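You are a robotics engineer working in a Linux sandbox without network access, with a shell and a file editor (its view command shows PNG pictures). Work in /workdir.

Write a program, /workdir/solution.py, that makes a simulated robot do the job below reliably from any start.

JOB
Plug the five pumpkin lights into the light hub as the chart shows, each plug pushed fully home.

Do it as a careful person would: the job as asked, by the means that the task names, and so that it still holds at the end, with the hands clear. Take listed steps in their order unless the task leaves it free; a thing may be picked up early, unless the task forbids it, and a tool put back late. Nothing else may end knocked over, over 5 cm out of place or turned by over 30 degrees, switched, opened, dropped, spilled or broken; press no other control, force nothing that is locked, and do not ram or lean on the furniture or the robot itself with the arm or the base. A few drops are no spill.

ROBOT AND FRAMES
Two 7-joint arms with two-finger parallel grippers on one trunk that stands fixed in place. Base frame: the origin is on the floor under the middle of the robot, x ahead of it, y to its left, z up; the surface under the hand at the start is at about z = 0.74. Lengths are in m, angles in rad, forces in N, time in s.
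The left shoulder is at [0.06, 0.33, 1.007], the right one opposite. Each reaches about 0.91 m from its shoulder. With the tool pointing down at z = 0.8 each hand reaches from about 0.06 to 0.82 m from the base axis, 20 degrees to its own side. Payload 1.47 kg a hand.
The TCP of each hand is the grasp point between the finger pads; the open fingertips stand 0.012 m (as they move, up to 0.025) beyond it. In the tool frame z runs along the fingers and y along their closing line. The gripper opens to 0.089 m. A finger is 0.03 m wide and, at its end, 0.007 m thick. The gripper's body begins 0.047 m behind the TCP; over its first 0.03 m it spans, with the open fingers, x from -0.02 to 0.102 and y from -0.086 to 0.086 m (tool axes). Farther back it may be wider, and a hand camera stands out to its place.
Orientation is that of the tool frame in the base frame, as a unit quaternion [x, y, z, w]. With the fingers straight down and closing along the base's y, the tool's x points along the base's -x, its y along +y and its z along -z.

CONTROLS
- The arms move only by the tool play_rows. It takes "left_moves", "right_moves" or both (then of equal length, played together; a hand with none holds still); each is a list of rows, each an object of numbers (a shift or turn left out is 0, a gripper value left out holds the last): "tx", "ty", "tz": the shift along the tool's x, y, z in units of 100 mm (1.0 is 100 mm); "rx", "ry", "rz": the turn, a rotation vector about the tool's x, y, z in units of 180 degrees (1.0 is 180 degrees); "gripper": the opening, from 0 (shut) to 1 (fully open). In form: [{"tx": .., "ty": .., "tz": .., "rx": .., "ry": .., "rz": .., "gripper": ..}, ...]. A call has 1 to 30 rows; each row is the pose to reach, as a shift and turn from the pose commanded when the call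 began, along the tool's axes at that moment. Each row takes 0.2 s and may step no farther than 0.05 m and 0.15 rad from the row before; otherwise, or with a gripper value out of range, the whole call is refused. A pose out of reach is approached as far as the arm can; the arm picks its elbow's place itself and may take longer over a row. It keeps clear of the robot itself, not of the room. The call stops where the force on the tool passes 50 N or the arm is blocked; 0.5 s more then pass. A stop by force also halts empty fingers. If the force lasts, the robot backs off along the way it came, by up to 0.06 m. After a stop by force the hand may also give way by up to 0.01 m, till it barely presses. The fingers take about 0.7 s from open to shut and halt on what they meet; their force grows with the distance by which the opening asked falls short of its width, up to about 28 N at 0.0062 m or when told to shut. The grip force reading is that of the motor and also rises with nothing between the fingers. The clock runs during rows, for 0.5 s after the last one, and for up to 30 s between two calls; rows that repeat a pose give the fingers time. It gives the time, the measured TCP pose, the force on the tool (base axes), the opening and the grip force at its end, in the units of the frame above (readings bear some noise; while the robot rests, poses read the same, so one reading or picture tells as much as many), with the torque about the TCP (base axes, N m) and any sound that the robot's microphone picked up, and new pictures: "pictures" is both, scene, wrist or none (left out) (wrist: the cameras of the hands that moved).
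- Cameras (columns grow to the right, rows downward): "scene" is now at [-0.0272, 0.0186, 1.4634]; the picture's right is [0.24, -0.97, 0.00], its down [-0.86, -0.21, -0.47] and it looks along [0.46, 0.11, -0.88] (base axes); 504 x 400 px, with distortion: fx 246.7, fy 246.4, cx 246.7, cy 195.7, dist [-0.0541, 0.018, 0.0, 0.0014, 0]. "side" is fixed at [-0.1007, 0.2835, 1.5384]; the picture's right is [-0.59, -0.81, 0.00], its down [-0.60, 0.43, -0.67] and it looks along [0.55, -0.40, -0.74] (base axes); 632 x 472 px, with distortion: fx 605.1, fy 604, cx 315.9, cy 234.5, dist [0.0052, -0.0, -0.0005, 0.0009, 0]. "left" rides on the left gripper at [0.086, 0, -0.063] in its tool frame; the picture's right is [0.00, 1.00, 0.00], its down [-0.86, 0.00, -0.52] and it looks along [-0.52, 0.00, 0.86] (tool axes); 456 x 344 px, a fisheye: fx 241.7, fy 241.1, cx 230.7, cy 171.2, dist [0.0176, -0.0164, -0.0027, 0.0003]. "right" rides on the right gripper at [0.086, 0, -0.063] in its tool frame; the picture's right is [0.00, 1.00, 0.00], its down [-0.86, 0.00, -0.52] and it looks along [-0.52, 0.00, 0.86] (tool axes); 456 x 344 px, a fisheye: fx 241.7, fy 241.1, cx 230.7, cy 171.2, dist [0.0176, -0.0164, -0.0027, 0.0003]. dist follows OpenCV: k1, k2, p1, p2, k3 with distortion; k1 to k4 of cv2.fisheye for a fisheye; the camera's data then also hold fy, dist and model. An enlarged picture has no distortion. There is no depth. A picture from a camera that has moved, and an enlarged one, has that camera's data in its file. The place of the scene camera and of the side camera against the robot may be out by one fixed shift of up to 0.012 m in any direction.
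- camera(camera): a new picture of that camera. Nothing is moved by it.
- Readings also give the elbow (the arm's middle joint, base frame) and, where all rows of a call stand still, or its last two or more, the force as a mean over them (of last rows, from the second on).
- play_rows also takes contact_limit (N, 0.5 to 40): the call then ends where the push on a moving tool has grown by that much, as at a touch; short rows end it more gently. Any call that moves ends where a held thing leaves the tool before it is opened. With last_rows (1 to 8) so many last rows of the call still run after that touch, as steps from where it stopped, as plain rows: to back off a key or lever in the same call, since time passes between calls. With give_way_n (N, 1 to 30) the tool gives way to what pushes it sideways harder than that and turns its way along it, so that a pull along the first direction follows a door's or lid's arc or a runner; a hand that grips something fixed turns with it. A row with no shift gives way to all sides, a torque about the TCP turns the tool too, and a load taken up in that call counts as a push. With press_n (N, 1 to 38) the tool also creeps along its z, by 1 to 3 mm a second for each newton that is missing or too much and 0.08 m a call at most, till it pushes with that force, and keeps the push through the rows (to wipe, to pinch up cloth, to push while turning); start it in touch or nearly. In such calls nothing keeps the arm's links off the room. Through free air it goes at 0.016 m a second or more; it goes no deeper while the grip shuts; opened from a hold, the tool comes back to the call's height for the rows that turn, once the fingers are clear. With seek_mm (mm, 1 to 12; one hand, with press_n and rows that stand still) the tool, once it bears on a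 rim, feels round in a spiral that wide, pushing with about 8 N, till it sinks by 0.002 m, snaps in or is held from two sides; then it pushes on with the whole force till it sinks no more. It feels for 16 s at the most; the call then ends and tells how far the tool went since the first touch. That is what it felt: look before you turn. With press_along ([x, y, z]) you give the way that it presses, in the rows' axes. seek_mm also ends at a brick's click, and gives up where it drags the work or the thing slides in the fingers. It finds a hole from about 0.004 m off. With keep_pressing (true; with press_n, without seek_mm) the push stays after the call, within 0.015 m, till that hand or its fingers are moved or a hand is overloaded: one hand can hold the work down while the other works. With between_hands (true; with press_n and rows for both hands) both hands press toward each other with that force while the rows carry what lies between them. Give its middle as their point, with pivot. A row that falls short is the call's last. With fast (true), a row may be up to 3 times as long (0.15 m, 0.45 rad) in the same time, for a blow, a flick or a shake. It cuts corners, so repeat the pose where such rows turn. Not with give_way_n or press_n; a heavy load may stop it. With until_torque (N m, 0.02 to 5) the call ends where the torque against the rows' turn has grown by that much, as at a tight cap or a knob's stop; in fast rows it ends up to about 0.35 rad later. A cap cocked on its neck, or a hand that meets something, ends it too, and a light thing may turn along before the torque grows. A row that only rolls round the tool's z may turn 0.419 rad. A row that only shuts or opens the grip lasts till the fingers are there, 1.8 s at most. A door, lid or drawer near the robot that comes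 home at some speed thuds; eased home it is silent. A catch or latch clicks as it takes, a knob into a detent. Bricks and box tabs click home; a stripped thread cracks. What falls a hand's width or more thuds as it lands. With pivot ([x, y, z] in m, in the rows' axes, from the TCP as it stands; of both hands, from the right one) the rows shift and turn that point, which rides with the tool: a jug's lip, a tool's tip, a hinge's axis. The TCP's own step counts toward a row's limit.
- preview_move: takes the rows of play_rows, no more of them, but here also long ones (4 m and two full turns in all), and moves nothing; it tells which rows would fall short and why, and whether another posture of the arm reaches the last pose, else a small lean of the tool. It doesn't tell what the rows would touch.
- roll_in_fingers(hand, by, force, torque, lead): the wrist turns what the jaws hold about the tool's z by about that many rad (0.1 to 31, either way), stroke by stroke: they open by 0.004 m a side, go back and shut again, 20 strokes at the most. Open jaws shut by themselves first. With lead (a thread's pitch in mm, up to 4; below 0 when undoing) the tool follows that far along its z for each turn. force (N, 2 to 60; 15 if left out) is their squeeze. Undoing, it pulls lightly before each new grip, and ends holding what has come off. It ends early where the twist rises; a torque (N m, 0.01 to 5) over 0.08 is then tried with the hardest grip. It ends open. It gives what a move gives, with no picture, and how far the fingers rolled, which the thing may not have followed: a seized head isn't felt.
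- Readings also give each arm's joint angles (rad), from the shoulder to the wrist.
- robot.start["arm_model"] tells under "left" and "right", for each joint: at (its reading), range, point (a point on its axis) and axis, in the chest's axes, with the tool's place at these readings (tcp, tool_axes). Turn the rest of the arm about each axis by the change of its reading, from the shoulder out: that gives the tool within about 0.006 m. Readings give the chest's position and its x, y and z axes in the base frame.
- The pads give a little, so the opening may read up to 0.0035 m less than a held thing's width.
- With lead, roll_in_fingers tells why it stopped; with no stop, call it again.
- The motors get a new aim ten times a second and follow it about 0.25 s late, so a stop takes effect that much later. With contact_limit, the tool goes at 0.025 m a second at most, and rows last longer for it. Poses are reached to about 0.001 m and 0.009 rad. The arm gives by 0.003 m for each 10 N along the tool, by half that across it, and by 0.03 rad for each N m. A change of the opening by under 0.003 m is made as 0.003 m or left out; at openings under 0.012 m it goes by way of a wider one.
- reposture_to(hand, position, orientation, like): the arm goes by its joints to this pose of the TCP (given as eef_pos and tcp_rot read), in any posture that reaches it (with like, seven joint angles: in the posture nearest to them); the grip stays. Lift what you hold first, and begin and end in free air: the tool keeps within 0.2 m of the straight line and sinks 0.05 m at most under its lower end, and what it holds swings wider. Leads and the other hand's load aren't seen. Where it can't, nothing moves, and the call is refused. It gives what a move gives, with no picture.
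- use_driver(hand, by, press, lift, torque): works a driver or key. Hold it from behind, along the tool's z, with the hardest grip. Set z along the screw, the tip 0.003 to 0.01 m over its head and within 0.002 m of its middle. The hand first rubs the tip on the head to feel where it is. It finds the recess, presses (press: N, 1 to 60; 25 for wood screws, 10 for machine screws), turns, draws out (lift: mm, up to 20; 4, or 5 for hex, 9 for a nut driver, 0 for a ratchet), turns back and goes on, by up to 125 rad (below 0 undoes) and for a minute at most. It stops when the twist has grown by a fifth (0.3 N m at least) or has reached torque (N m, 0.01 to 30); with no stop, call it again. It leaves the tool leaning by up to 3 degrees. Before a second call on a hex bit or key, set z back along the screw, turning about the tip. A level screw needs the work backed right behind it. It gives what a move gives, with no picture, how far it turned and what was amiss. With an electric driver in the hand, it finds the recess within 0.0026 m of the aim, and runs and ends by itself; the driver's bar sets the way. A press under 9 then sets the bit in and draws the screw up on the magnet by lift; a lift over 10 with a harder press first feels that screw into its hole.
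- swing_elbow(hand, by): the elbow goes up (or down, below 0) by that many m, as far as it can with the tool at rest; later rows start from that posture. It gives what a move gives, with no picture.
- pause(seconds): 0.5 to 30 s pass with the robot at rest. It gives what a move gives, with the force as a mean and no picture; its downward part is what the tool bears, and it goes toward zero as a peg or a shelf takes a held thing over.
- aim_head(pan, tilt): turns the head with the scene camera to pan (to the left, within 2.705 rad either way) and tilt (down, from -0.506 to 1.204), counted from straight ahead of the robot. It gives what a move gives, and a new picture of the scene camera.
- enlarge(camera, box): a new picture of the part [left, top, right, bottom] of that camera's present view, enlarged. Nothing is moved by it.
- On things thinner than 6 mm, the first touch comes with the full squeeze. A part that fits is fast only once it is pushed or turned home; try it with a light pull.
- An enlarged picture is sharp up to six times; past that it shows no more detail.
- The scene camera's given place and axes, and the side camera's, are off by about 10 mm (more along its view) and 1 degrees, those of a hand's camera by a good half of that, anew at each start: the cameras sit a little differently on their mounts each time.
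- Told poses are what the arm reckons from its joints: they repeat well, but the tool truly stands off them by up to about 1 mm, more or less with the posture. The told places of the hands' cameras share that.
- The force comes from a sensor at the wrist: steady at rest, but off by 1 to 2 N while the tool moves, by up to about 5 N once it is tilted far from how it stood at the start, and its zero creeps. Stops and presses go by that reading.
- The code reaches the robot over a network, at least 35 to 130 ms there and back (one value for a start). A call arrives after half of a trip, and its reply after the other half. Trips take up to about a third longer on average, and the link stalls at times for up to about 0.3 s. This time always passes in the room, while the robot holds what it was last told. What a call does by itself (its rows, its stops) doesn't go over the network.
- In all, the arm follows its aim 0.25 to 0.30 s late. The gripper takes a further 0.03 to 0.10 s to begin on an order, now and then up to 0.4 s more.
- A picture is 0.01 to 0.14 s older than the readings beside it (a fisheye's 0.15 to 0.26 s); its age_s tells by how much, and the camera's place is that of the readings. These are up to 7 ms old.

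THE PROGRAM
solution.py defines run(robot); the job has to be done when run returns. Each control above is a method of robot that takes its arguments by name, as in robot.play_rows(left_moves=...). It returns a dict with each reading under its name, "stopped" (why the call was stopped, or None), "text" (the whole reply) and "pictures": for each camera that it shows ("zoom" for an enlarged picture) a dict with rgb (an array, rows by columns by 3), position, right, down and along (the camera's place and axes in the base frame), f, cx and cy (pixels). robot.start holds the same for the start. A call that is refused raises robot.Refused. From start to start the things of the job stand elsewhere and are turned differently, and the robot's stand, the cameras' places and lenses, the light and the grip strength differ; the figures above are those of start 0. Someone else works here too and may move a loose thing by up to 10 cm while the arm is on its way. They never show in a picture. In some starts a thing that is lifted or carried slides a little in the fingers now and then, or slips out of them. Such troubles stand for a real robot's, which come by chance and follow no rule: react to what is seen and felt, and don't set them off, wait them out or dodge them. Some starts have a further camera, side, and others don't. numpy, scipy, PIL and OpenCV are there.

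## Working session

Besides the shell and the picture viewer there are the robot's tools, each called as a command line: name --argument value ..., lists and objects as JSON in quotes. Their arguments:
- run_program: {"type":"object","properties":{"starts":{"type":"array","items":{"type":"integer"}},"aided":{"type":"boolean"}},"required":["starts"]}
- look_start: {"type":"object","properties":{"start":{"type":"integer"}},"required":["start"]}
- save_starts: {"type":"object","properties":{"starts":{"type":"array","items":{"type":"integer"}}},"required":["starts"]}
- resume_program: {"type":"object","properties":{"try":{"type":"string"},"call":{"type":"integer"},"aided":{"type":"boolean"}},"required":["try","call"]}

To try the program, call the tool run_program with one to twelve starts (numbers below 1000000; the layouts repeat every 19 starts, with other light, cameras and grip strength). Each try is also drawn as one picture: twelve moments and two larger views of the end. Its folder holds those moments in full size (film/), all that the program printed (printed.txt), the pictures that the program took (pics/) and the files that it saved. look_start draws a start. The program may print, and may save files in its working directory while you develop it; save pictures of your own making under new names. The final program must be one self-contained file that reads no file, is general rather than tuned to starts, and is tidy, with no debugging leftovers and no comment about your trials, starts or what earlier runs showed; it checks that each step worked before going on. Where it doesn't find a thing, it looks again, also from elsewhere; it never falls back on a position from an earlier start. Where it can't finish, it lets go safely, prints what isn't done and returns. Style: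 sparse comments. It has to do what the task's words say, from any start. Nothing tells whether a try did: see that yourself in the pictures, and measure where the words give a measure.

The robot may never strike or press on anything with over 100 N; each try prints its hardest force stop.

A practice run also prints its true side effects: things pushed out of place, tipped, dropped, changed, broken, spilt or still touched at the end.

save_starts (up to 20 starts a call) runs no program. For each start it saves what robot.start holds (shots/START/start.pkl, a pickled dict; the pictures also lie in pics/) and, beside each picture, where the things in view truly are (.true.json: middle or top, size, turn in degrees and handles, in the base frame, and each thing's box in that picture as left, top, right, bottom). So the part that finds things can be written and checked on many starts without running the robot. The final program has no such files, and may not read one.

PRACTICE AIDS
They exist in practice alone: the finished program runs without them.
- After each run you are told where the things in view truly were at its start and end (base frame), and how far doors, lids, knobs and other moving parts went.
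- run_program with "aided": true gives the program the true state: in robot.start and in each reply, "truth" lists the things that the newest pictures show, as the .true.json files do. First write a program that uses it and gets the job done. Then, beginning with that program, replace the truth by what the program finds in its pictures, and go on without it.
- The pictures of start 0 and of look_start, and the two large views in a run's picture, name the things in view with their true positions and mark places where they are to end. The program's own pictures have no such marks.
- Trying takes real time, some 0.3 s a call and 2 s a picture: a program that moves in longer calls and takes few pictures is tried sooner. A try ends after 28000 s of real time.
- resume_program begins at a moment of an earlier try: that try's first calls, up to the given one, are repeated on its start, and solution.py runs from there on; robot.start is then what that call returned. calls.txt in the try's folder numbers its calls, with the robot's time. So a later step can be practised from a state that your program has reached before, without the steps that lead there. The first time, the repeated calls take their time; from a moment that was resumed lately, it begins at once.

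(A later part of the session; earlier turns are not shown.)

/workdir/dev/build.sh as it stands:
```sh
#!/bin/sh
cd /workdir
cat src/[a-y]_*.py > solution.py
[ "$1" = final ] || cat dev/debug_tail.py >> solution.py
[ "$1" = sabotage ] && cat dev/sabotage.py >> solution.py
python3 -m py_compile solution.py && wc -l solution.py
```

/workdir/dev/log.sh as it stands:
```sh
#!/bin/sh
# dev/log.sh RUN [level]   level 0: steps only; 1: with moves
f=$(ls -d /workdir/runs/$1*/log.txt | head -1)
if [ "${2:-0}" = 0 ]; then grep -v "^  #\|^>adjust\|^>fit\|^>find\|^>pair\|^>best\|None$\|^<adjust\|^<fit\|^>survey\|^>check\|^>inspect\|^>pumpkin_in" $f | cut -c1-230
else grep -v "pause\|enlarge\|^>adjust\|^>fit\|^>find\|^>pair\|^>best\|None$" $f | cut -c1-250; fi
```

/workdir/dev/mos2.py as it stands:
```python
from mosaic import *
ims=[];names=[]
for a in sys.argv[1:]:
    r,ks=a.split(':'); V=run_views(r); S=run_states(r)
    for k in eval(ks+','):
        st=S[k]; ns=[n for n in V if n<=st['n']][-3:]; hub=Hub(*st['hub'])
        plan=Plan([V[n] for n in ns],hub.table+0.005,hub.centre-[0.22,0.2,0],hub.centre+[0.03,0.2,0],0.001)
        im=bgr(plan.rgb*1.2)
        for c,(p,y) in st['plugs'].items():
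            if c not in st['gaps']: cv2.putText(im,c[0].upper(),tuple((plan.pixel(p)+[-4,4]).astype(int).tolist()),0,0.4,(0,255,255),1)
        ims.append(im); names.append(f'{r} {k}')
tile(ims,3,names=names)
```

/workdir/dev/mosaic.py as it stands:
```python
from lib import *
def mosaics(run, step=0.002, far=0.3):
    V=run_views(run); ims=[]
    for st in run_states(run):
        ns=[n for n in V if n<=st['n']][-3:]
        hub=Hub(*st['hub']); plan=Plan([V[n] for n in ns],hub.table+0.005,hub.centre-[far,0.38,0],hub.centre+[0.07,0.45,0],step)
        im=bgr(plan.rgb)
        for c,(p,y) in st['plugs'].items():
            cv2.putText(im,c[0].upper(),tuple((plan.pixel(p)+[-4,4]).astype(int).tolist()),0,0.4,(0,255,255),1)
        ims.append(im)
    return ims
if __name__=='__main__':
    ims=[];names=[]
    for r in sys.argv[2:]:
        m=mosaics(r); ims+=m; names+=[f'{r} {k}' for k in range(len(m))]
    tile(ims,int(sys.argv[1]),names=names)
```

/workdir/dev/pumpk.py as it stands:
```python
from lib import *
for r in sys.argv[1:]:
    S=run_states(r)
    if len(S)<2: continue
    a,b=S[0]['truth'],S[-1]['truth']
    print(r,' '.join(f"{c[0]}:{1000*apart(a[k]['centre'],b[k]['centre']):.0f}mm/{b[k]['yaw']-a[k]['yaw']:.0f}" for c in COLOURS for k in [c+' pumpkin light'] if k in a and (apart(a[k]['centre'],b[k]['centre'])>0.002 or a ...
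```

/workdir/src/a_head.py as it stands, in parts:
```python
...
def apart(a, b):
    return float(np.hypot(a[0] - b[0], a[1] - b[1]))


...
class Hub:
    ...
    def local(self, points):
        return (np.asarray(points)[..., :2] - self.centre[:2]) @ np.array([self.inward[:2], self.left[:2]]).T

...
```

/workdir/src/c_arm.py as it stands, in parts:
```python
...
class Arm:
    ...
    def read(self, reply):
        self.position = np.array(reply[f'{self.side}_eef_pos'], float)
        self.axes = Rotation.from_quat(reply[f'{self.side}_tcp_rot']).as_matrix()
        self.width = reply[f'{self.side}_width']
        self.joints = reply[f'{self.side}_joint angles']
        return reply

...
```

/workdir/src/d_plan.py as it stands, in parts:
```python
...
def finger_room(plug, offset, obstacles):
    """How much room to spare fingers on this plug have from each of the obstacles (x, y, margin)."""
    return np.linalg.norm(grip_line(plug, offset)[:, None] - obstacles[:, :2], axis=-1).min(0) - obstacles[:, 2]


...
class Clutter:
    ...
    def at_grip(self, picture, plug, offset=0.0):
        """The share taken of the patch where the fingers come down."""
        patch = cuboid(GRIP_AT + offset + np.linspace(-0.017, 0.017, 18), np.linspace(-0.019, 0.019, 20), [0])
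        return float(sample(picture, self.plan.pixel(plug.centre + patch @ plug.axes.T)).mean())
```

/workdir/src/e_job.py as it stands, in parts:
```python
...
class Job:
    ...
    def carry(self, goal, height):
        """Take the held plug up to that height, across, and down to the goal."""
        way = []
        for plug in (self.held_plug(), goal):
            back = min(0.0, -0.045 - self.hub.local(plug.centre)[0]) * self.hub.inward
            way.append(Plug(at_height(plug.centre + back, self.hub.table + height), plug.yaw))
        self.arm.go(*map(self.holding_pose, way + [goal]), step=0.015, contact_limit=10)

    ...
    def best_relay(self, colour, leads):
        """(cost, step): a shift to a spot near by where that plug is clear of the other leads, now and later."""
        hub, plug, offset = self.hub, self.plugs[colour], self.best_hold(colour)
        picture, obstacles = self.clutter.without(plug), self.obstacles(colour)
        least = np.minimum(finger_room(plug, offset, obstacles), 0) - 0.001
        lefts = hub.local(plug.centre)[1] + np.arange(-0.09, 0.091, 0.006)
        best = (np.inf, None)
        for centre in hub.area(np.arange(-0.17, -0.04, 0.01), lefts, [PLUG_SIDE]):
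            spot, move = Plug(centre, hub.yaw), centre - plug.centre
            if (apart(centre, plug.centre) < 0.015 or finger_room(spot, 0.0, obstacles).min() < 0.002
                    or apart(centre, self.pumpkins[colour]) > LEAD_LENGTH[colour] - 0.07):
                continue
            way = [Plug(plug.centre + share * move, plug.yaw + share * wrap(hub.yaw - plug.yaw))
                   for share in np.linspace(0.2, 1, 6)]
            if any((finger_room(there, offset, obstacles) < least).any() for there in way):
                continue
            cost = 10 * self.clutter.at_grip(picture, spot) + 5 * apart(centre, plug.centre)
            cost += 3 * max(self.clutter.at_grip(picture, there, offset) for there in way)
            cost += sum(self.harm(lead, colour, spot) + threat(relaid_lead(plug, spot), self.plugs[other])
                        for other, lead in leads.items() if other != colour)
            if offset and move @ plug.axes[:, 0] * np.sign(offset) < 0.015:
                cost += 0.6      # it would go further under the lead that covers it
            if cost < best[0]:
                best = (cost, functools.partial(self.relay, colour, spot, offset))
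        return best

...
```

```bash
cd /workdir && dev/log.sh 017_start43 1 | grep -B7 -A6 'Trouble(.the right' | cut -c1-190 | grep -v "^<fit\|^<best" | head -44
```

```text
  #230 t342.4 r n7  [512.9, 16.9, 904.8] [10.6, -0.1, 0.2] F[0.2, 0.5, -0.2] w0.0216 g0.0 j[0.5, 0.4, 0.2, -2.6] 
  #231 t343.6 r n3  [514.0, 16.9, 846.4] [11.1, 0.2, -0.1] F[0.4, 0.3, 0.0] w0.0216 g0.0 j[0.5, 0.5, 0.2, -2.6] 
  #234 t348.7 r n17 {'contact_limit': 5} [512.3, 17.2, 769.0] [10.1, 0.1, -0.1] F[0.4, 0.2, 0.0] w0.0216 g0.0 j[0.5, 0.6, 0.2, -2.6] 
  #235 t349.9 r n2  [513.4, 17.4, 769.4] [10.1, 0.1, -0.1] F[0.5, 0.4, 0.5] w0.0148 g28.0 j[0.5, 0.6, 0.2, -2.6] 
<pick 0.0s ([-16.0, 0.0, 21.6], -0.1)
  #236 t353.9 r n9 {'contact_limit': 10} [451.9, 25.6, 779.9] [0.1, -1.0, 0.5] F[3.9, 0.6, 0.1] w0.0148 g28.2 j[0.6, 0.5, 0.1, -2.3] row 8 (right hand): TOUCH
!relay Trouble("the right arm stopped: stopped in row 8 (right hand): the force on the tool changed by as much as was asked; the commanded pose now lies on the row's line, as far along as th
>recover orange
>draw_back
  #237 t354.9 r n2  [451.8, 25.6, 779.9] [0.1, -1.0, 0.5] F[3.8, 0.6, 0.1] w0.0148 g27.9 j[0.6, 0.5, 0.1, -2.3] 
  #238 t358.6 r n8 {'contact_limit': 10} [511.6, 17.2, 774.1] [11.1, 0.4, -0.2] F[0.3, 0.4, -0.1] w0.0148 g27.9 j[0.5, 0.6, 0.2, -2.6] 
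  #239 t359.8 r n3 {'contact_limit': 3} [511.7, 17.7, 769.6] [11.1, 0.4, -0.2] F[0.2, -0.1, 0.8] w0.0148 g28.4 j[0.5, 0.6, 0.2, -2.6] 
  #240 t360.9 r n2  [511.7, 17.7, 769.6] [11.1, 0.4, -0.1] F[0.3, 0.1, -0.1] w0.0202 g0.1 j[0.5, 0.6, 0.2, -2.6] 
--
  #250 t373.4 r n7  [502.3, 15.9, 904.6] [11.4, 0.1, 0.0] F[0.4, 0.2, 0.1] w0.0216 g0.1 j[0.5, 0.4, 0.2, -2.6] 
  #251 t374.6 r n3  [502.5, 15.6, 845.9] [11.3, 0.0, 0.0] F[0.5, 0.4, -0.1] w0.0216 g0.0 j[0.5, 0.4, 0.2, -2.6] 
  #254 t379.7 r n17 {'contact_limit': 5} [502.6, 15.3, 769.4] [10.8, 0.0, 0.0] F[0.6, 0.4, 0.0] w0.0216 g0.0 j[0.5, 0.6, 0.2, -2.6] 
  #255 t380.9 r n2  [502.6, 15.3, 769.5] [10.8, 0.0, 0.0] F[0.4, 0.4, 0.2] w0.0148 g28.1 j[0.5, 0.6, 0.2, -2.6] 
<pick 0.1s ([-26.2, 0.0, 21.7], 0.0)
  #256 t385.7 r n10 {'contact_limit': 10} [430.0, -22.6, 781.0] [-0.2, -1.1, 0.7] F[4.7, 2.0, 0.0] w0.0151 g28.0 j[0.5, 0.3, 0.1, -2.4] row 9 (right hand): TOUCH
!relay Trouble("the right arm stopped: stopped in row 9 (right hand): the force on the tool changed by as much as was asked; the commanded pose now lies on the row's line, as far along as th
>recover orange
>draw_back
  #257 t386.7 r n2  [429.9, -22.6, 781.0] [-0.1, -1.1, 0.7] F[4.6, 1.9, 0.0] w0.0151 g28.3 j[0.5, 0.3, 0.1, -2.4] 
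  #258 t391.1 r n9 {'contact_limit': 10} [500.5, 14.5, 773.4] [11.4, 0.5, -0.1] F[0.3, 0.3, -0.2] w0.0148 g28.5 j[0.5, 0.6, 0.2, -2.6] 
  #259 t392.5 r n3 {'contact_limit': 3} [500.6, 14.6, 769.7] [11.4, 0.5, -0.1] F[0.4, 0.5, 0.2] w0.0148 g27.6 j[0.5, 0.6, 0.2, -2.6] row 3 (right hand): TOUCH
  #260 t393.7 r n2  [500.6, 14.6, 769.7] [11.4, 0.5, -0.1] F[0.3, 0.3, -0.1] w0.0202 g0.0 j[0.5, 0.6, 0.2, -2.6] 
```

```bash
cd /workdir && python3 dev/pumpk.py 017_start43 017_start38 017_start41 017_start46; dev/log.sh 017_start43 0 | grep -v "<best\|<survey\|<find_pl\|^>pick\|<check\|<insert\|^<pick" | sed -n '/SABOTAGE/,$p' | cut -c1-150 | grep -n "orange\|SAB" | head -30; ls runs/017_start43/state*; python3 dev/mos2.py 017_start43:-7,-6,-5,-4,-3,-2
```

```text
017_start43 y:7mm/-30
017_start38 
017_start41 
017_start46 g:1mm/9 y:4mm/-20
1:>SABOTAGE plug blue [531.4, -175.9, 748.3] [-26.5, 0.0, 0.0]
2:>SABOTAGE over
6:    orange [570.2, -18.8, 747.7] [2.8, 0.0, 0.0] true [0.57, -0.018, 0.747] -88.0
12:    orange [569.9, -18.8, 747.7] [2.5, 0.0, 0.0] true [0.57, -0.018, 0.747] -88.0
20:    orange [570.0, -18.8, 747.7] [2.8, 0.0, 0.0] true [0.57, -0.018, 0.747] -88.0
24:>plug_in orange
25:>SABOTAGE drop 0 0.03
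27:>recover orange
28:    orange [572.5, -20.3, 747.7] [0.6, 0.0, 0.0] true [0.572, -0.019, 0.747] -89.0
32:>SABOTAGE plug orange [528.2, 20.1, 747.7] [-6.2, 0.0, 0.0]
33:>SABOTAGE over
34:>relay orange 0.0
35:!pick Trouble('the orange plug is not where it was')
36:!relay Trouble('the orange plug is not where it was')
37:>recover orange
38:    orange [529.0, 20.0, 747.7] [10.8, 0.0, 0.0] true [0.529, 0.021, 0.747] -80.0
43:>SABOTAGE drop 0.11 0.065
46:    orange [529.5, 20.2, 747.7] [10.9, 0.0, 0.0] true [0.529, 0.021, 0.747] -80.0
51:    orange [529.5, 19.9, 747.7] [10.9, 0.0, 0.0] true [0.529, 0.021, 0.747] -80.0
58:    orange [529.3, 19.9, 747.7] [10.8, 0.0, 0.0] true [0.529, 0.021, 0.747] -80.0
61:>relay orange -0.012
63:>recover orange
65:    orange [528.3, 20.2, 747.7] [11.4, 0.0, 0.0] true [0.528, 0.021, 0.747] -79.0
68:>relay orange -0.022
70:>recover orange
72:    orange [526.2, 19.2, 747.7] [12.3, 0.0, 0.0] true [0.526, 0.02, 0.747] -78.0
75:>relay orange -0.022
76:    orange [484.7, -23.1, 747.7] [-1.0, 0.0, 0.0] true [0.484, -0.022, 0.747] -91.0
79:>plug_in orange
80:>insert orange 0.0 0.0
runs/017_start43/state035.pkl
runs/017_start43/state078.pkl
runs/017_start43/state095.pkl
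runs/017_start43/state122.pkl
runs/017_start43/state141.pkl
runs/017_start43/state166.pkl
runs/017_start43/state185.pkl
runs/017_start43/state202.pkl
runs/017_start43/state229.pkl
runs/017_start43/state249.pkl
runs/017_start43/state269.pkl
runs/017_start43/state286.pkl
runs/017_start43/state313.pkl
```

View /workdir/dev/v.png

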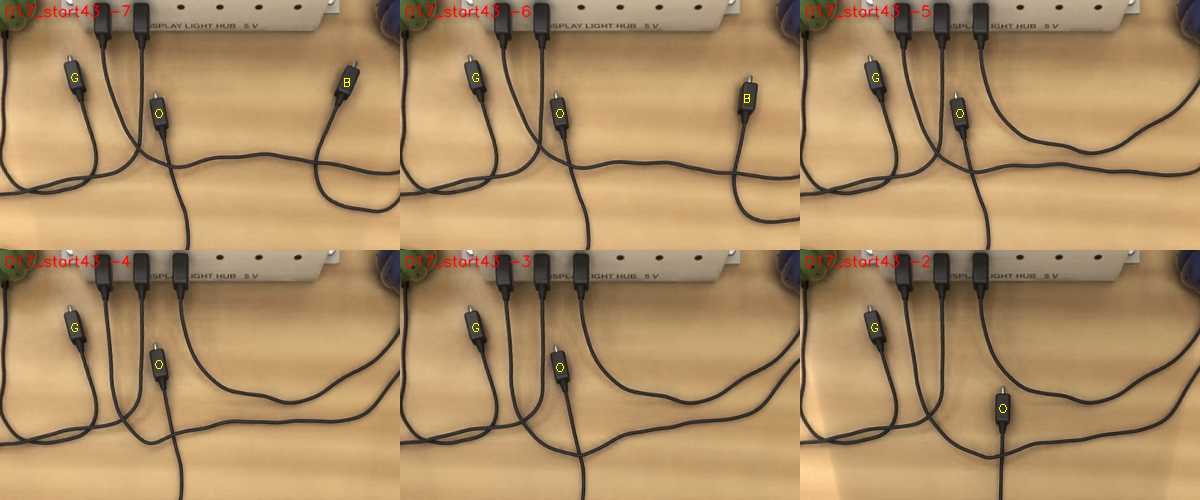

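```bash
cd /workdir && python3 - <<'EOF'
def sub(path, old, new):
    s = open(path).read()
    assert s.count(old) == 1, (path, old, s.count(old))
    open(path, 'w').write(s.replace(old, new))
E = 'src/e_job.py'
sub(E, """            if any((finger_room(there, offset, obstacles) < least).any() for there in way):
                continue
            cost = 10 * self.clutter.at_grip(picture, spot) + 5 * apart(centre, plug.centre)
            cost += 3 * max(self.clutter.at_grip(picture, there, offset) for there in way)
""", """            if any((finger_room(there, offset, obstacles) < least).any() for there in way):
                continue
            shoving = np.maximum.accumulate([self.clutter.at_grip(picture, there, offset) > taken for there in way])
            cost = 10 * self.clutter.at_grip(picture, spot) + (5 + 25 * shoving.mean()) * apart(centre, plug.centre)
""")
sub(E, """        lefts = hub.local(plug.centre)[1]""", """        taken = self.clutter.at_grip(picture, plug, offset) + 0.025
        lefts = hub.local(plug.centre)[1]""")
sub(E, """                cost += 0.6      # it would go further under the lead that covers it
""", """                cost += 0.25 if offset > -0.03 else 1.5      # it is best drawn out by the end that is gripped
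""")
sub(E, "step=0.015, contact_limit=10)", "step=0.015, contact_limit=6)")
EOF
dev/build.sh sabotage
```

```text
1408 solution.py
```

run_program --starts '[39,40,43,49,47,52]' --aided true

```text
start 39: the program ran to its end; ended at 548 s after 347 calls; force stops 0; side effects: none; picture: runs/018_start39/film.png
truly, at the start (base frame, m): orange pumpkin lead middle [0.484, 0.139, 0.743]; orange pumpkin plug middle [0.592, -0.071, 0.747], turned -93.0 degrees; white pumpkin lead middle [0.483, 0.096, 0.745]; white pumpkin plug middle [0.582, -0.032, 0.747], turned -86.0 degrees; green pumpkin lead middle [0.476, 0.06, 0.744]; green pumpkin plug middle [0.542, 0.002, 0.747], turned -84.0 degrees; blue pumpkin lead middle [0.477, -0.235, 0.745]; blue pumpkin plug middle [0.513, -0.154, 0.748], turned -71.0 degrees; yellow pumpkin lead middle [0.49, -0.233, 0.742]; yellow pumpkin plug middle [0.609, -0.114, 0.747], turned -99.0 degrees; green pumpkin light middle [0.605, 0.116, 0.776], turned -84.0 degrees; white pumpkin light middle [0.64, 0.216, 0.776], turned -86.0 degrees; orange pumpkin light middle [0.682, 0.305, 0.776], turned -92.0 degrees; blue pumpkin light middle [0.626, -0.228, 0.776], turned -72.0 degrees
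truly, at the end (base frame, m): orange pumpkin lead middle [0.527, 0.112, 0.746]; orange pumpkin plug middle [0.651, -0.124, 0.778], turned -90.0 degrees; white pumpkin lead middle [0.516, 0.089, 0.748]; white pumpkin plug middle [0.651, -0.016, 0.778], turned -90.0 degrees; green pumpkin lead middle [0.543, 0.001, 0.754]; green pumpkin plug middle [0.651, -0.088, 0.778], turned -91.0 degrees; blue pumpkin lead middle [0.546, -0.137, 0.755]; blue pumpkin plug middle [0.65, -0.052, 0.778], turned -90.0 degrees; yellow pumpkin lead middle [0.533, -0.166, 0.749]; yellow pumpkin plug middle [0.651, 0.02, 0.778], turned -89.0 degrees
dev: dropped
the white plug is not where it was
dev: dropped
All five plugs are home.

start 40: the program ran to its end; ended at 468 s after 306 calls; force stops 0; side effects: none; picture: runs/018_start40/film.png
truly, at the start (base frame, m): orange pumpkin lead middle [0.375, 0.125, 0.742]; orange pumpkin plug middle [0.503, -0.074, 0.747], turned -87.0 degrees; white pumpkin lead middle [0.408, 0.099, 0.742]; white pumpkin plug middle [0.504, -0.034, 0.747], turned -88.0 degrees; green pumpkin lead middle [0.352, 0.087, 0.745]; green pumpkin plug middle [0.407, 0.017, 0.748], turned -96.0 degrees; blue pumpkin lead middle [0.353, -0.197, 0.744]; blue pumpkin plug middle [0.425, -0.144, 0.748], turned -97.0 degrees; yellow pumpkin lead middle [0.407, -0.256, 0.742]; yellow pumpkin plug middle [0.506, -0.12, 0.747], turned -90.0 degrees; blue pumpkin light middle [0.487, -0.254, 0.776], turned -97.0 degrees; green pumpkin light middle [0.49, 0.117, 0.776], turned -94.0 degrees; yellow pumpkin light middle [0.58, -0.365, 0.776], turned -90.0 degrees; white pumpkin light middle [0.568, 0.212, 0.776], turned -88.0 degrees; orange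 pumpkin light middle [0.554, 0.309, 0.776], turned -87.0 degrees; plug chart middle [0.753, -0.132, 0.873], turned -97.0 degrees
truly, at the end (base frame, m): orange pumpkin lead middle [0.404, 0.101, 0.746]; orange pumpkin plug middle [0.551, -0.124, 0.778], turned -90.0 degrees; white pumpkin lead middle [0.428, 0.103, 0.747]; white pumpkin plug middle [0.551, -0.016, 0.778], turned -90.0 degrees; green pumpkin lead middle [0.425, -0.002, 0.756]; green pumpkin plug middle [0.55, -0.088, 0.778], turned -90.0 degrees; blue pumpkin lead middle [0.431, -0.13, 0.753]; blue pumpkin plug middle [0.551, -0.052, 0.778], turned -90.0 degrees; yellow pumpkin lead middle [0.448, -0.179, 0.749]; yellow pumpkin plug middle [0.551, 0.02, 0.778], turned -90.0 degrees; yellow pumpkin light middle [0.58, -0.365, 0.776], turned -90.0 degrees
dev: dropped
the blue plug is not where it was
dev: dropped
All five plugs are home.

start 43: the program ran to its end; ended at 402 s after 258 calls; force stops 0; side effects: none; picture: runs/018_start43/film.png
truly, at the start (base frame, m): orange pumpkin lead middle [0.449, 0.185, 0.742]; orange pumpkin plug middle [0.57, -0.018, 0.747], turned -88.0 degrees; white pumpkin lead middle [0.479, 0.178, 0.742]; white pumpkin plug middle [0.553, 0.033, 0.747], turned -97.0 degrees; green pumpkin lead middle [0.507, 0.134, 0.743]; green pumpkin plug middle [0.565, 0.069, 0.747], turned -92.0 degrees; blue pumpkin lead middle [0.49, -0.186, 0.743]; blue pumpkin plug middle [0.554, -0.123, 0.747], turned -89.0 degrees; yellow pumpkin lead middle [0.467, -0.199, 0.742]; yellow pumpkin plug middle [0.573, -0.067, 0.747], turned -93.0 degrees; blue pumpkin light middle [0.63, -0.226, 0.776], turned -89.0 degrees; green pumpkin light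 middle [0.642, 0.174, 0.776], turned -92.0 degrees; yellow pumpkin light middle [0.635, -0.315, 0.776], turned -93.0 degrees; white pumpkin light middle [0.654, 0.266, 0.776], turned -97.0 degrees; orange pumpkin light middle [0.634, 0.363, 0.776], turned -88.0 degrees
truly, at the end (base frame, m): orange pumpkin lead middle [0.47, 0.161, 0.746]; orange pumpkin plug middle [0.601, -0.074, 0.778], turned -90.0 degrees; white pumpkin lead middle [0.501, 0.166, 0.747]; white pumpkin plug middle [0.601, 0.034, 0.778], turned -90.0 degrees; green pumpkin lead middle [0.537, 0.068, 0.758]; green pumpkin plug middle [0.601, -0.038, 0.778], turned -90.0 degrees; blue pumpkin lead middle [0.527, -0.112, 0.754]; blue pumpkin plug middle [0.6, -0.002, 0.779], turned -90.0 degrees; yellow pumpkin lead middle [0.503, -0.123, 0.749]; yellow pumpkin plug middle [0.6, 0.07, 0.779], turned -90.0 degrees
dev: dropped at port
the orange plug is not where it was
dev: dropped at port
All five plugs are home.

start 49: the program ran to its end; ended at 415 s after 273 calls; force stops 0; side effects: none; picture: runs/018_start49/film.png
truly, at the start (base frame, m): orange pumpkin lead middle [0.415, 0.047, 0.716]; orange pumpkin plug middle [0.531, -0.152, 0.747], turned -88.0 degrees; white pumpkin lead middle [0.518, 0.072, 0.742]; white pumpkin plug middle [0.603, -0.067, 0.747], turned -92.0 degrees; green pumpkin lead middle [0.459, -0.048, 0.744]; green pumpkin plug middle [0.524, -0.106, 0.747], turned -85.0 degrees; blue pumpkin lead middle [0.529, -0.26, 0.743]; blue pumpkin plug middle [0.598, -0.202, 0.747], turned -93.0 degrees; yellow pumpkin lead middle [0.479, -0.302, 0.742]; yellow pumpkin plug middle [0.601, -0.164, 0.747], turned -101.0 degrees; orange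 pumpkin light middle [0.589, 0.23, 0.776], turned -88.0 degrees; green pumpkin light middle [0.588, 0.008, 0.776], turned -85.0 degrees; white pumpkin light middle [0.686, 0.173, 0.776], turned -92.0 degrees; blue pumpkin light middle [0.666, -0.31, 0.776], turned -93.0 degrees; yellow pumpkin light middle [0.628, -0.418, 0.776], turned -101.0 degrees
truly, at the end (base frame, m): orange pumpkin lead middle [0.465, 0.031, 0.745]; orange pumpkin plug middle [0.651, -0.174, 0.778], turned -90.0 degrees; white pumpkin lead middle [0.539, 0.063, 0.747]; white pumpkin plug middle [0.651, -0.066, 0.778], turned -90.0 degrees; green pumpkin lead middle [0.53, -0.083, 0.752]; green pumpkin plug middle [0.651, -0.138, 0.778], turned -90.0 degrees; blue pumpkin lead middle [0.565, -0.199, 0.753]; blue pumpkin plug middle [0.651, -0.102, 0.778], turned -90.0 degrees; yellow pumpkin lead middle [0.524, -0.223, 0.75]; yellow pumpkin plug middle [0.651, -0.03, 0.778], turned -90.0 degrees
dev: dropped
the yellow plug is not where it was
dev: dropped at port
All five plugs are home.

start 47: the program ran to its end; ended at 746 s after 516 calls; force stops 0; side effects: none; picture: runs/018_start47/film.png
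truly, at the start (base frame, m): orange pumpkin lead middle [0.307, 0.227, 0.742]; orange pumpkin plug middle [0.429, 0.025, 0.747], turned -89.0 degrees; white pumpkin lead middle [0.36, 0.2, 0.742]; white pumpkin plug middle [0.456, 0.066, 0.747], turned -87.0 degrees; green pumpkin lead middle [0.32, 0.119, 0.744]; green pumpkin plug middle [0.366, 0.044, 0.747], turned -101.0 degrees; blue pumpkin lead middle [0.348, -0.161, 0.743]; blue pumpkin plug middle [0.396, -0.082, 0.747], turned -72.0 degrees; yellow pumpkin lead middle [0.338, -0.152, 0.742]; yellow pumpkin plug middle [0.447, -0.022, 0.747], turned -91.0 degrees; blue pumpkin light middle [0.492, -0.165, 0.776], turned -76.0 degrees; white pumpkin light middle [0.52, 0.312, 0.776], turned -87.0 degrees; green pumpkin light middle [0.46, 0.134, 0.776], turned -101.0 degrees; orange pumpkin light middle [0.493, 0.406, 0.776], turned -88.0 degrees; yellow pumpkin light middle [0.505, -0.271, 0.776], turned -94.0 degrees; plug chart middle [0.708, 0.015, 0.873], turned -93.0 degrees
truly, at the end (base frame, m): orange pumpkin lead middle [0.353, 0.196, 0.745]; orange pumpkin plug middle [0.501, -0.024, 0.778], turned -90.0 degrees; white pumpkin lead middle [0.384, 0.193, 0.747]; white pumpkin plug middle [0.501, 0.084, 0.778], turned -90.0 degrees; green pumpkin lead middle [0.393, 0.085, 0.754]; green pumpkin plug middle [0.5, 0.012, 0.778], turned -90.0 degrees; blue pumpkin lead middle [0.41, -0.056, 0.752]; blue pumpkin plug middle [0.501, 0.048, 0.778], turned -90.0 degrees; yellow pumpkin lead middle [0.388, -0.053, 0.747]; yellow pumpkin plug middle [0.5, 0.119, 0.778], turned -87.0 degrees; orange pumpkin light middle [0.493, 0.406, 0.776], turned -88.0 degrees; white pumpkin light middle [0.52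, 0.312, 0.776], turned -87.0 degrees; yellow pumpkin light middle [0.504, -0.269, 0.776], turned -109.0 degrees
dev: dropped
dev: dropped
the left arm stopped: stopped in row 5 (left hand): the force on the tool changed by as much as was asked; the commanded pose now lies on the row's line, as far along as the tool got
the white plug does not lie straight, flat and free
the left arm stopped: stopped in row 5 (left hand): the force on the tool changed by as much as was asked; the commanded pose now lies on the row's line, as far along as the tool got
the left arm stopped: stopped in row 6 (left hand): the force on the tool changed by as much as was asked; the commanded pose now lies on the row's line, as far along as the tool got
the left arm stopped: stopped in row 5 (left hand): the force on the tool changed by as much as was asked; the commanded pose now lies on the row's line, as far along as the tool got
the left arm stopped: stopped in row 6 (left hand): the force on the tool changed by as much as was asked; the commanded pose now lies on the row's line, as far along as the tool got
the left arm stopped: stopped in row 3 (left hand): the force on the tool changed by as much as was asked; the commanded pose now lies on the row's line, as far along as the tool got
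the left arm stopped: stopped in row 2 (left hand): the force on the tool changed by as much as was asked; the commanded pose now lies on the row's line, as far along as the tool got
All five plugs are home.

start 52: the program ran to its end; ended at 460 s after 289 calls; force stops 0; side effects: none; picture: runs/018_start52/film.png
truly, at the start (base frame, m): orange pumpkin lead middle [0.366, 0.146, 0.742]; orange pumpkin plug middle [0.463, -0.067, 0.747], turned -96.0 degrees; white pumpkin lead middle [0.365, 0.11, 0.744]; white pumpkin plug middle [0.456, -0.028, 0.747], turned -90.0 degrees; green pumpkin lead middle [0.411, 0.082, 0.743]; green pumpkin plug middle [0.47, 0.018, 0.747], turned -90.0 degrees; blue pumpkin lead middle [0.361, -0.257, 0.744]; blue pumpkin plug middle [0.413, -0.183, 0.747], turned -79.0 degrees; yellow pumpkin lead middle [0.368, -0.252, 0.742]; yellow pumpkin plug middle [0.474, -0.121, 0.747], turned -93.0 degrees; blue pumpkin light middle [0.505, -0.27, 0.776], turned -78.0 degrees; yellow pumpkin light middle [0.534, -0.369, 0.776], turned -93.0 degrees; green pumpkin light middle [0.545, 0.124, 0.776], turned -90.0 degrees; white pumpkin light middle [0.53, 0.215, 0.776], turned -90.0 degrees; orange pumpkin light middle [0.573, 0.303, 0.776], turned -95.0 degrees
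truly, at the end (base frame, m): orange pumpkin lead middle [0.387, 0.122, 0.746]; orange pumpkin plug middle [0.501, -0.124, 0.778], turned -90.0 degrees; white pumpkin lead middle [0.387, 0.111, 0.747]; white pumpkin plug middle [0.501, -0.016, 0.778], turned -90.0 degrees; green pumpkin lead middle [0.438, 0.019, 0.757]; green pumpkin plug middle [0.501, -0.088, 0.778], turned -90.0 degrees; blue pumpkin lead middle [0.416, -0.16, 0.753]; blue pumpkin plug middle [0.501, -0.052, 0.778], turned -90.0 degrees; yellow pumpkin lead middle [0.404, -0.176, 0.748]; yellow pumpkin plug middle [0.5, 0.02, 0.779], turned -90.0 degrees; yellow pumpkin light middle [0.534, -0.369, 0.776], turned -93.0 degrees; blue pumpkin light middle [0.505, -0.27, 0.776], turned -78.0 degrees
dev: dropped
the white plug is not where it was
the green plug is not where it was
dev: dropped
All five plugs are home.
```

```bash
cd /workdir && python3 dev/pumpk.py 018_start39 018_start40 018_start43 018_start49 018_start47 018_start52; dev/log.sh 018_start47 0 | grep -v "<best\|<survey\|<find_pl\|^>pick\|<check\|<insert\|^<pick\|^    \|^>draw\|^>insert\|^>recover" | cut -c1-200; ls runs/018_start47/state* | wc -l
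```

```text
018_start39 
018_start40 g:47mm/0
018_start43 
018_start49 g:9mm/1
018_start47 g:41mm/0 y:2mm/-15
018_start52 
<pairings 0.0s [109, 159, 185]
>touch_table
<touch_table 0.0s (np.float64(0.740274048155711), True)
<pumpkin_in_the_way 0.0s ('green', array([0.46138566, 0.17315448, 0.76922956]))
>SABOTAGE plug green [328.5, 88.3, 747.5] [-6.5, 0.0, 0.0]
>SABOTAGE over
>shift_pumpkin green
>plug_in yellow
<inspect_ports 0.1s {'yellow': (-0.3, [0.501, 0.12, 0.778])}
>plug_in orange
>SABOTAGE drop 0.16 0.065
!plug_in Trouble('dev: dropped')
>SABOTAGE plug white [401.6, 123.4, 747.5] [11.4, 0.0, 0.0]
>SABOTAGE over
>plug_in orange
>SABOTAGE drop 0.12 0.065
!plug_in Trouble('dev: dropped')
<pairings 0.0s [220, 285, 391]
>relay green 0.0
>plug_in orange
<inspect_ports 0.1s {'yellow': (0.2, [0.501, 0.12, 0.778]), 'orange': (-0.5, [0.501, -0.024, 0.778])}
>plug_in blue
<inspect_ports 0.1s {'yellow': (0.1, [0.501, 0.12, 0.778]), 'orange': (-0.5, [0.501, -0.024, 0.778]), 'blue': (-0.5, [0.501, 0.048, 0.778])}
>relay green 0.0
>plug_in green
<inspect_ports 0.2s {'yellow': (0.2, [0.501, 0.12, 0.778]), 'orange': (-0.4, [0.501, -0.024, 0.778]), 'blue': (-0.3, [0.501, 0.048, 0.778]), 'green': (-0.8, [0.5, 0.012, 0.779])}
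>relay white 0.0
>relay white -0.012
>relay white 0.0
!relay Trouble("the left arm stopped: stopped in row 5 (left hand): the force on the tool changed by as much as was asked; the commanded pose now lies on the row's line, as far along as the tool got")
>plug_in white
!pick Trouble('the white plug does not lie straight, flat and free')
!plug_in Trouble('the white plug does not lie straight, flat and free')
>relay white 0.0
!relay Trouble("the left arm stopped: stopped in row 5 (left hand): the force on the tool changed by as much as was asked; the commanded pose now lies on the row's line, as far along as the tool got")
>relay white 0.0
!relay Trouble("the left arm stopped: stopped in row 6 (left hand): the force on the tool changed by as much as was asked; the commanded pose now lies on the row's line, as far along as the tool got")
>relay white 0.0
!relay Trouble("the left arm stopped: stopped in row 5 (left hand): the force on the tool changed by as much as was asked; the commanded pose now lies on the row's line, as far along as the tool got")
>relay white 0.012
!relay Trouble("the left arm stopped: stopped in row 6 (left hand): the force on the tool changed by as much as was asked; the commanded pose now lies on the row's line, as far along as the tool got")
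>relay white -0.012
!relay Trouble("the left arm stopped: stopped in row 3 (left hand): the force on the tool changed by as much as was asked; the commanded pose now lies on the row's line, as far along as the tool got")
>relay white -0.012
<pumpkin_in_the_way 0.0s ('green', array([0.46571684, 0.17501973, 0.76927424]))
>shift_pumpkin green
>plug_in white
<inspect_ports 0.2s {'yellow': (0.8, [0.5, 0.119, 0.778]), 'orange': (-0.3, [0.501, -0.024, 0.778]), 'blue': (-0.2, [0.501, 0.048, 0.778]), 'green': (-0.1, [0.5, 0.012, 0.778]), 'white': (-0.5, [0.501
>finish
21
```

```bash
cd /workdir && dev/log.sh 018_start47 1 | grep -B3 'Trouble(.the left' | grep "^  #" | grep TOUCH | cut -c1-170
```

```text
  #321 t475.0 l n5 {'contact_limit': 6} [405.8, 120.3, 776.9] [1.5, -0.5, -0.2] F[2.3, 0.5, 1.0] w0.0157 g28.1 j[0.4, 0.2, 0.1, -2.5] row 5 (left hand): TOUCH
  #355 t517.5 l n6 {'contact_limit': 6} [405.1, 95.2, 777.1] [5.4, -0.1, -0.0] F[2.1, 1.3, 1.3] w0.0154 g27.4 j[0.4, 0.2, 0.2, -2.4] row 5 (left hand): TOUCH
  #383 t556.4 l n6 {'contact_limit': 6} [416.1, 124.0, 778.3] [0.9, -0.7, -0.7] F[2.4, 0.0, 1.2] w0.0157 g27.9 j[0.3, 0.2, 0.2, -2.6] row 6 (left hand): TOUCH
  #403 t587.5 l n7 {'contact_limit': 6} [409.9, 104.0, 776.9] [10.9, -0.3, -0.0] F[2.3, 1.0, 1.1] w0.0154 g28.0 j[0.4, 0.2, 0.2, -2.3] row 5 (left hand): TOUCH
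  #423 t613.0 l n6 {'contact_limit': 6} [430.2, 122.8, 778.2] [2.0, -0.9, -0.4] F[2.6, -0.1, 0.7] w0.0147 g28.6 j[0.3, 0.2, 0.2, -2.5] row 6 (left hand): TOUCH
  #443 t638.9 l n5 {'contact_limit': 6} [404.5, 121.6, 778.6] [6.8, -1.1, -0.5] F[2.7, 0.3, -0.5] w0.0154 g28.0 j[0.4, 0.1, 0.2, -2.4] row 3 (left hand): TOUCH
```

```bash
cd /workdir && cat > dev/gaps.py <<'EOF'
import glob,sys,numpy as np
G=[];grow=[]
for pat in sys.argv[1:]:
  for f in sorted(glob.glob(f'/workdir/runs/{pat}*/log.txt')):
    first={}
    for l in open(f):
        if l.startswith('<inspect'):
            for c,(g,t) in eval(l.split('s ',2)[2]).items():
                G.append(g); first.setdefault(c,g); grow.append(g-first[c])
                if g>0.5 or g-first[c]>0.7: print(f.split('/')[-2],c,g,first[c],t)
print(len(G),np.percentile(G,[0,1,50,95,99,100]),np.percentile(grow,[0,1,50,95,99,100]))
EOF
python3 dev/gaps.py 015 016 017 018; python3 dev/mos2.py 018_start47:11,13,20
```

```text
015_start30 orange 1.8 -0.1 [0.649, -0.174, 0.777]
015_start37 orange -0.1 -0.8 [0.551, -0.074, 0.778]
017_start41 white 0.4 -0.4 [0.65, 0.134, 0.777]
017_start43 yellow 0.9 -0.5 [0.6, 0.069, 0.777]
017_start43 yellow 1.0 -0.5 [0.6, 0.069, 0.777]
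018_start47 yellow 0.8 -0.3 [0.5, 0.119, 0.778]
018_start47 green -0.1 -0.8 [0.5, 0.012, 0.778]
467 [-0.8   -0.7   -0.3    0.     0.334  1.8  ] [-0.6   -0.134  0.     0.4    0.734  1.9  ]
```

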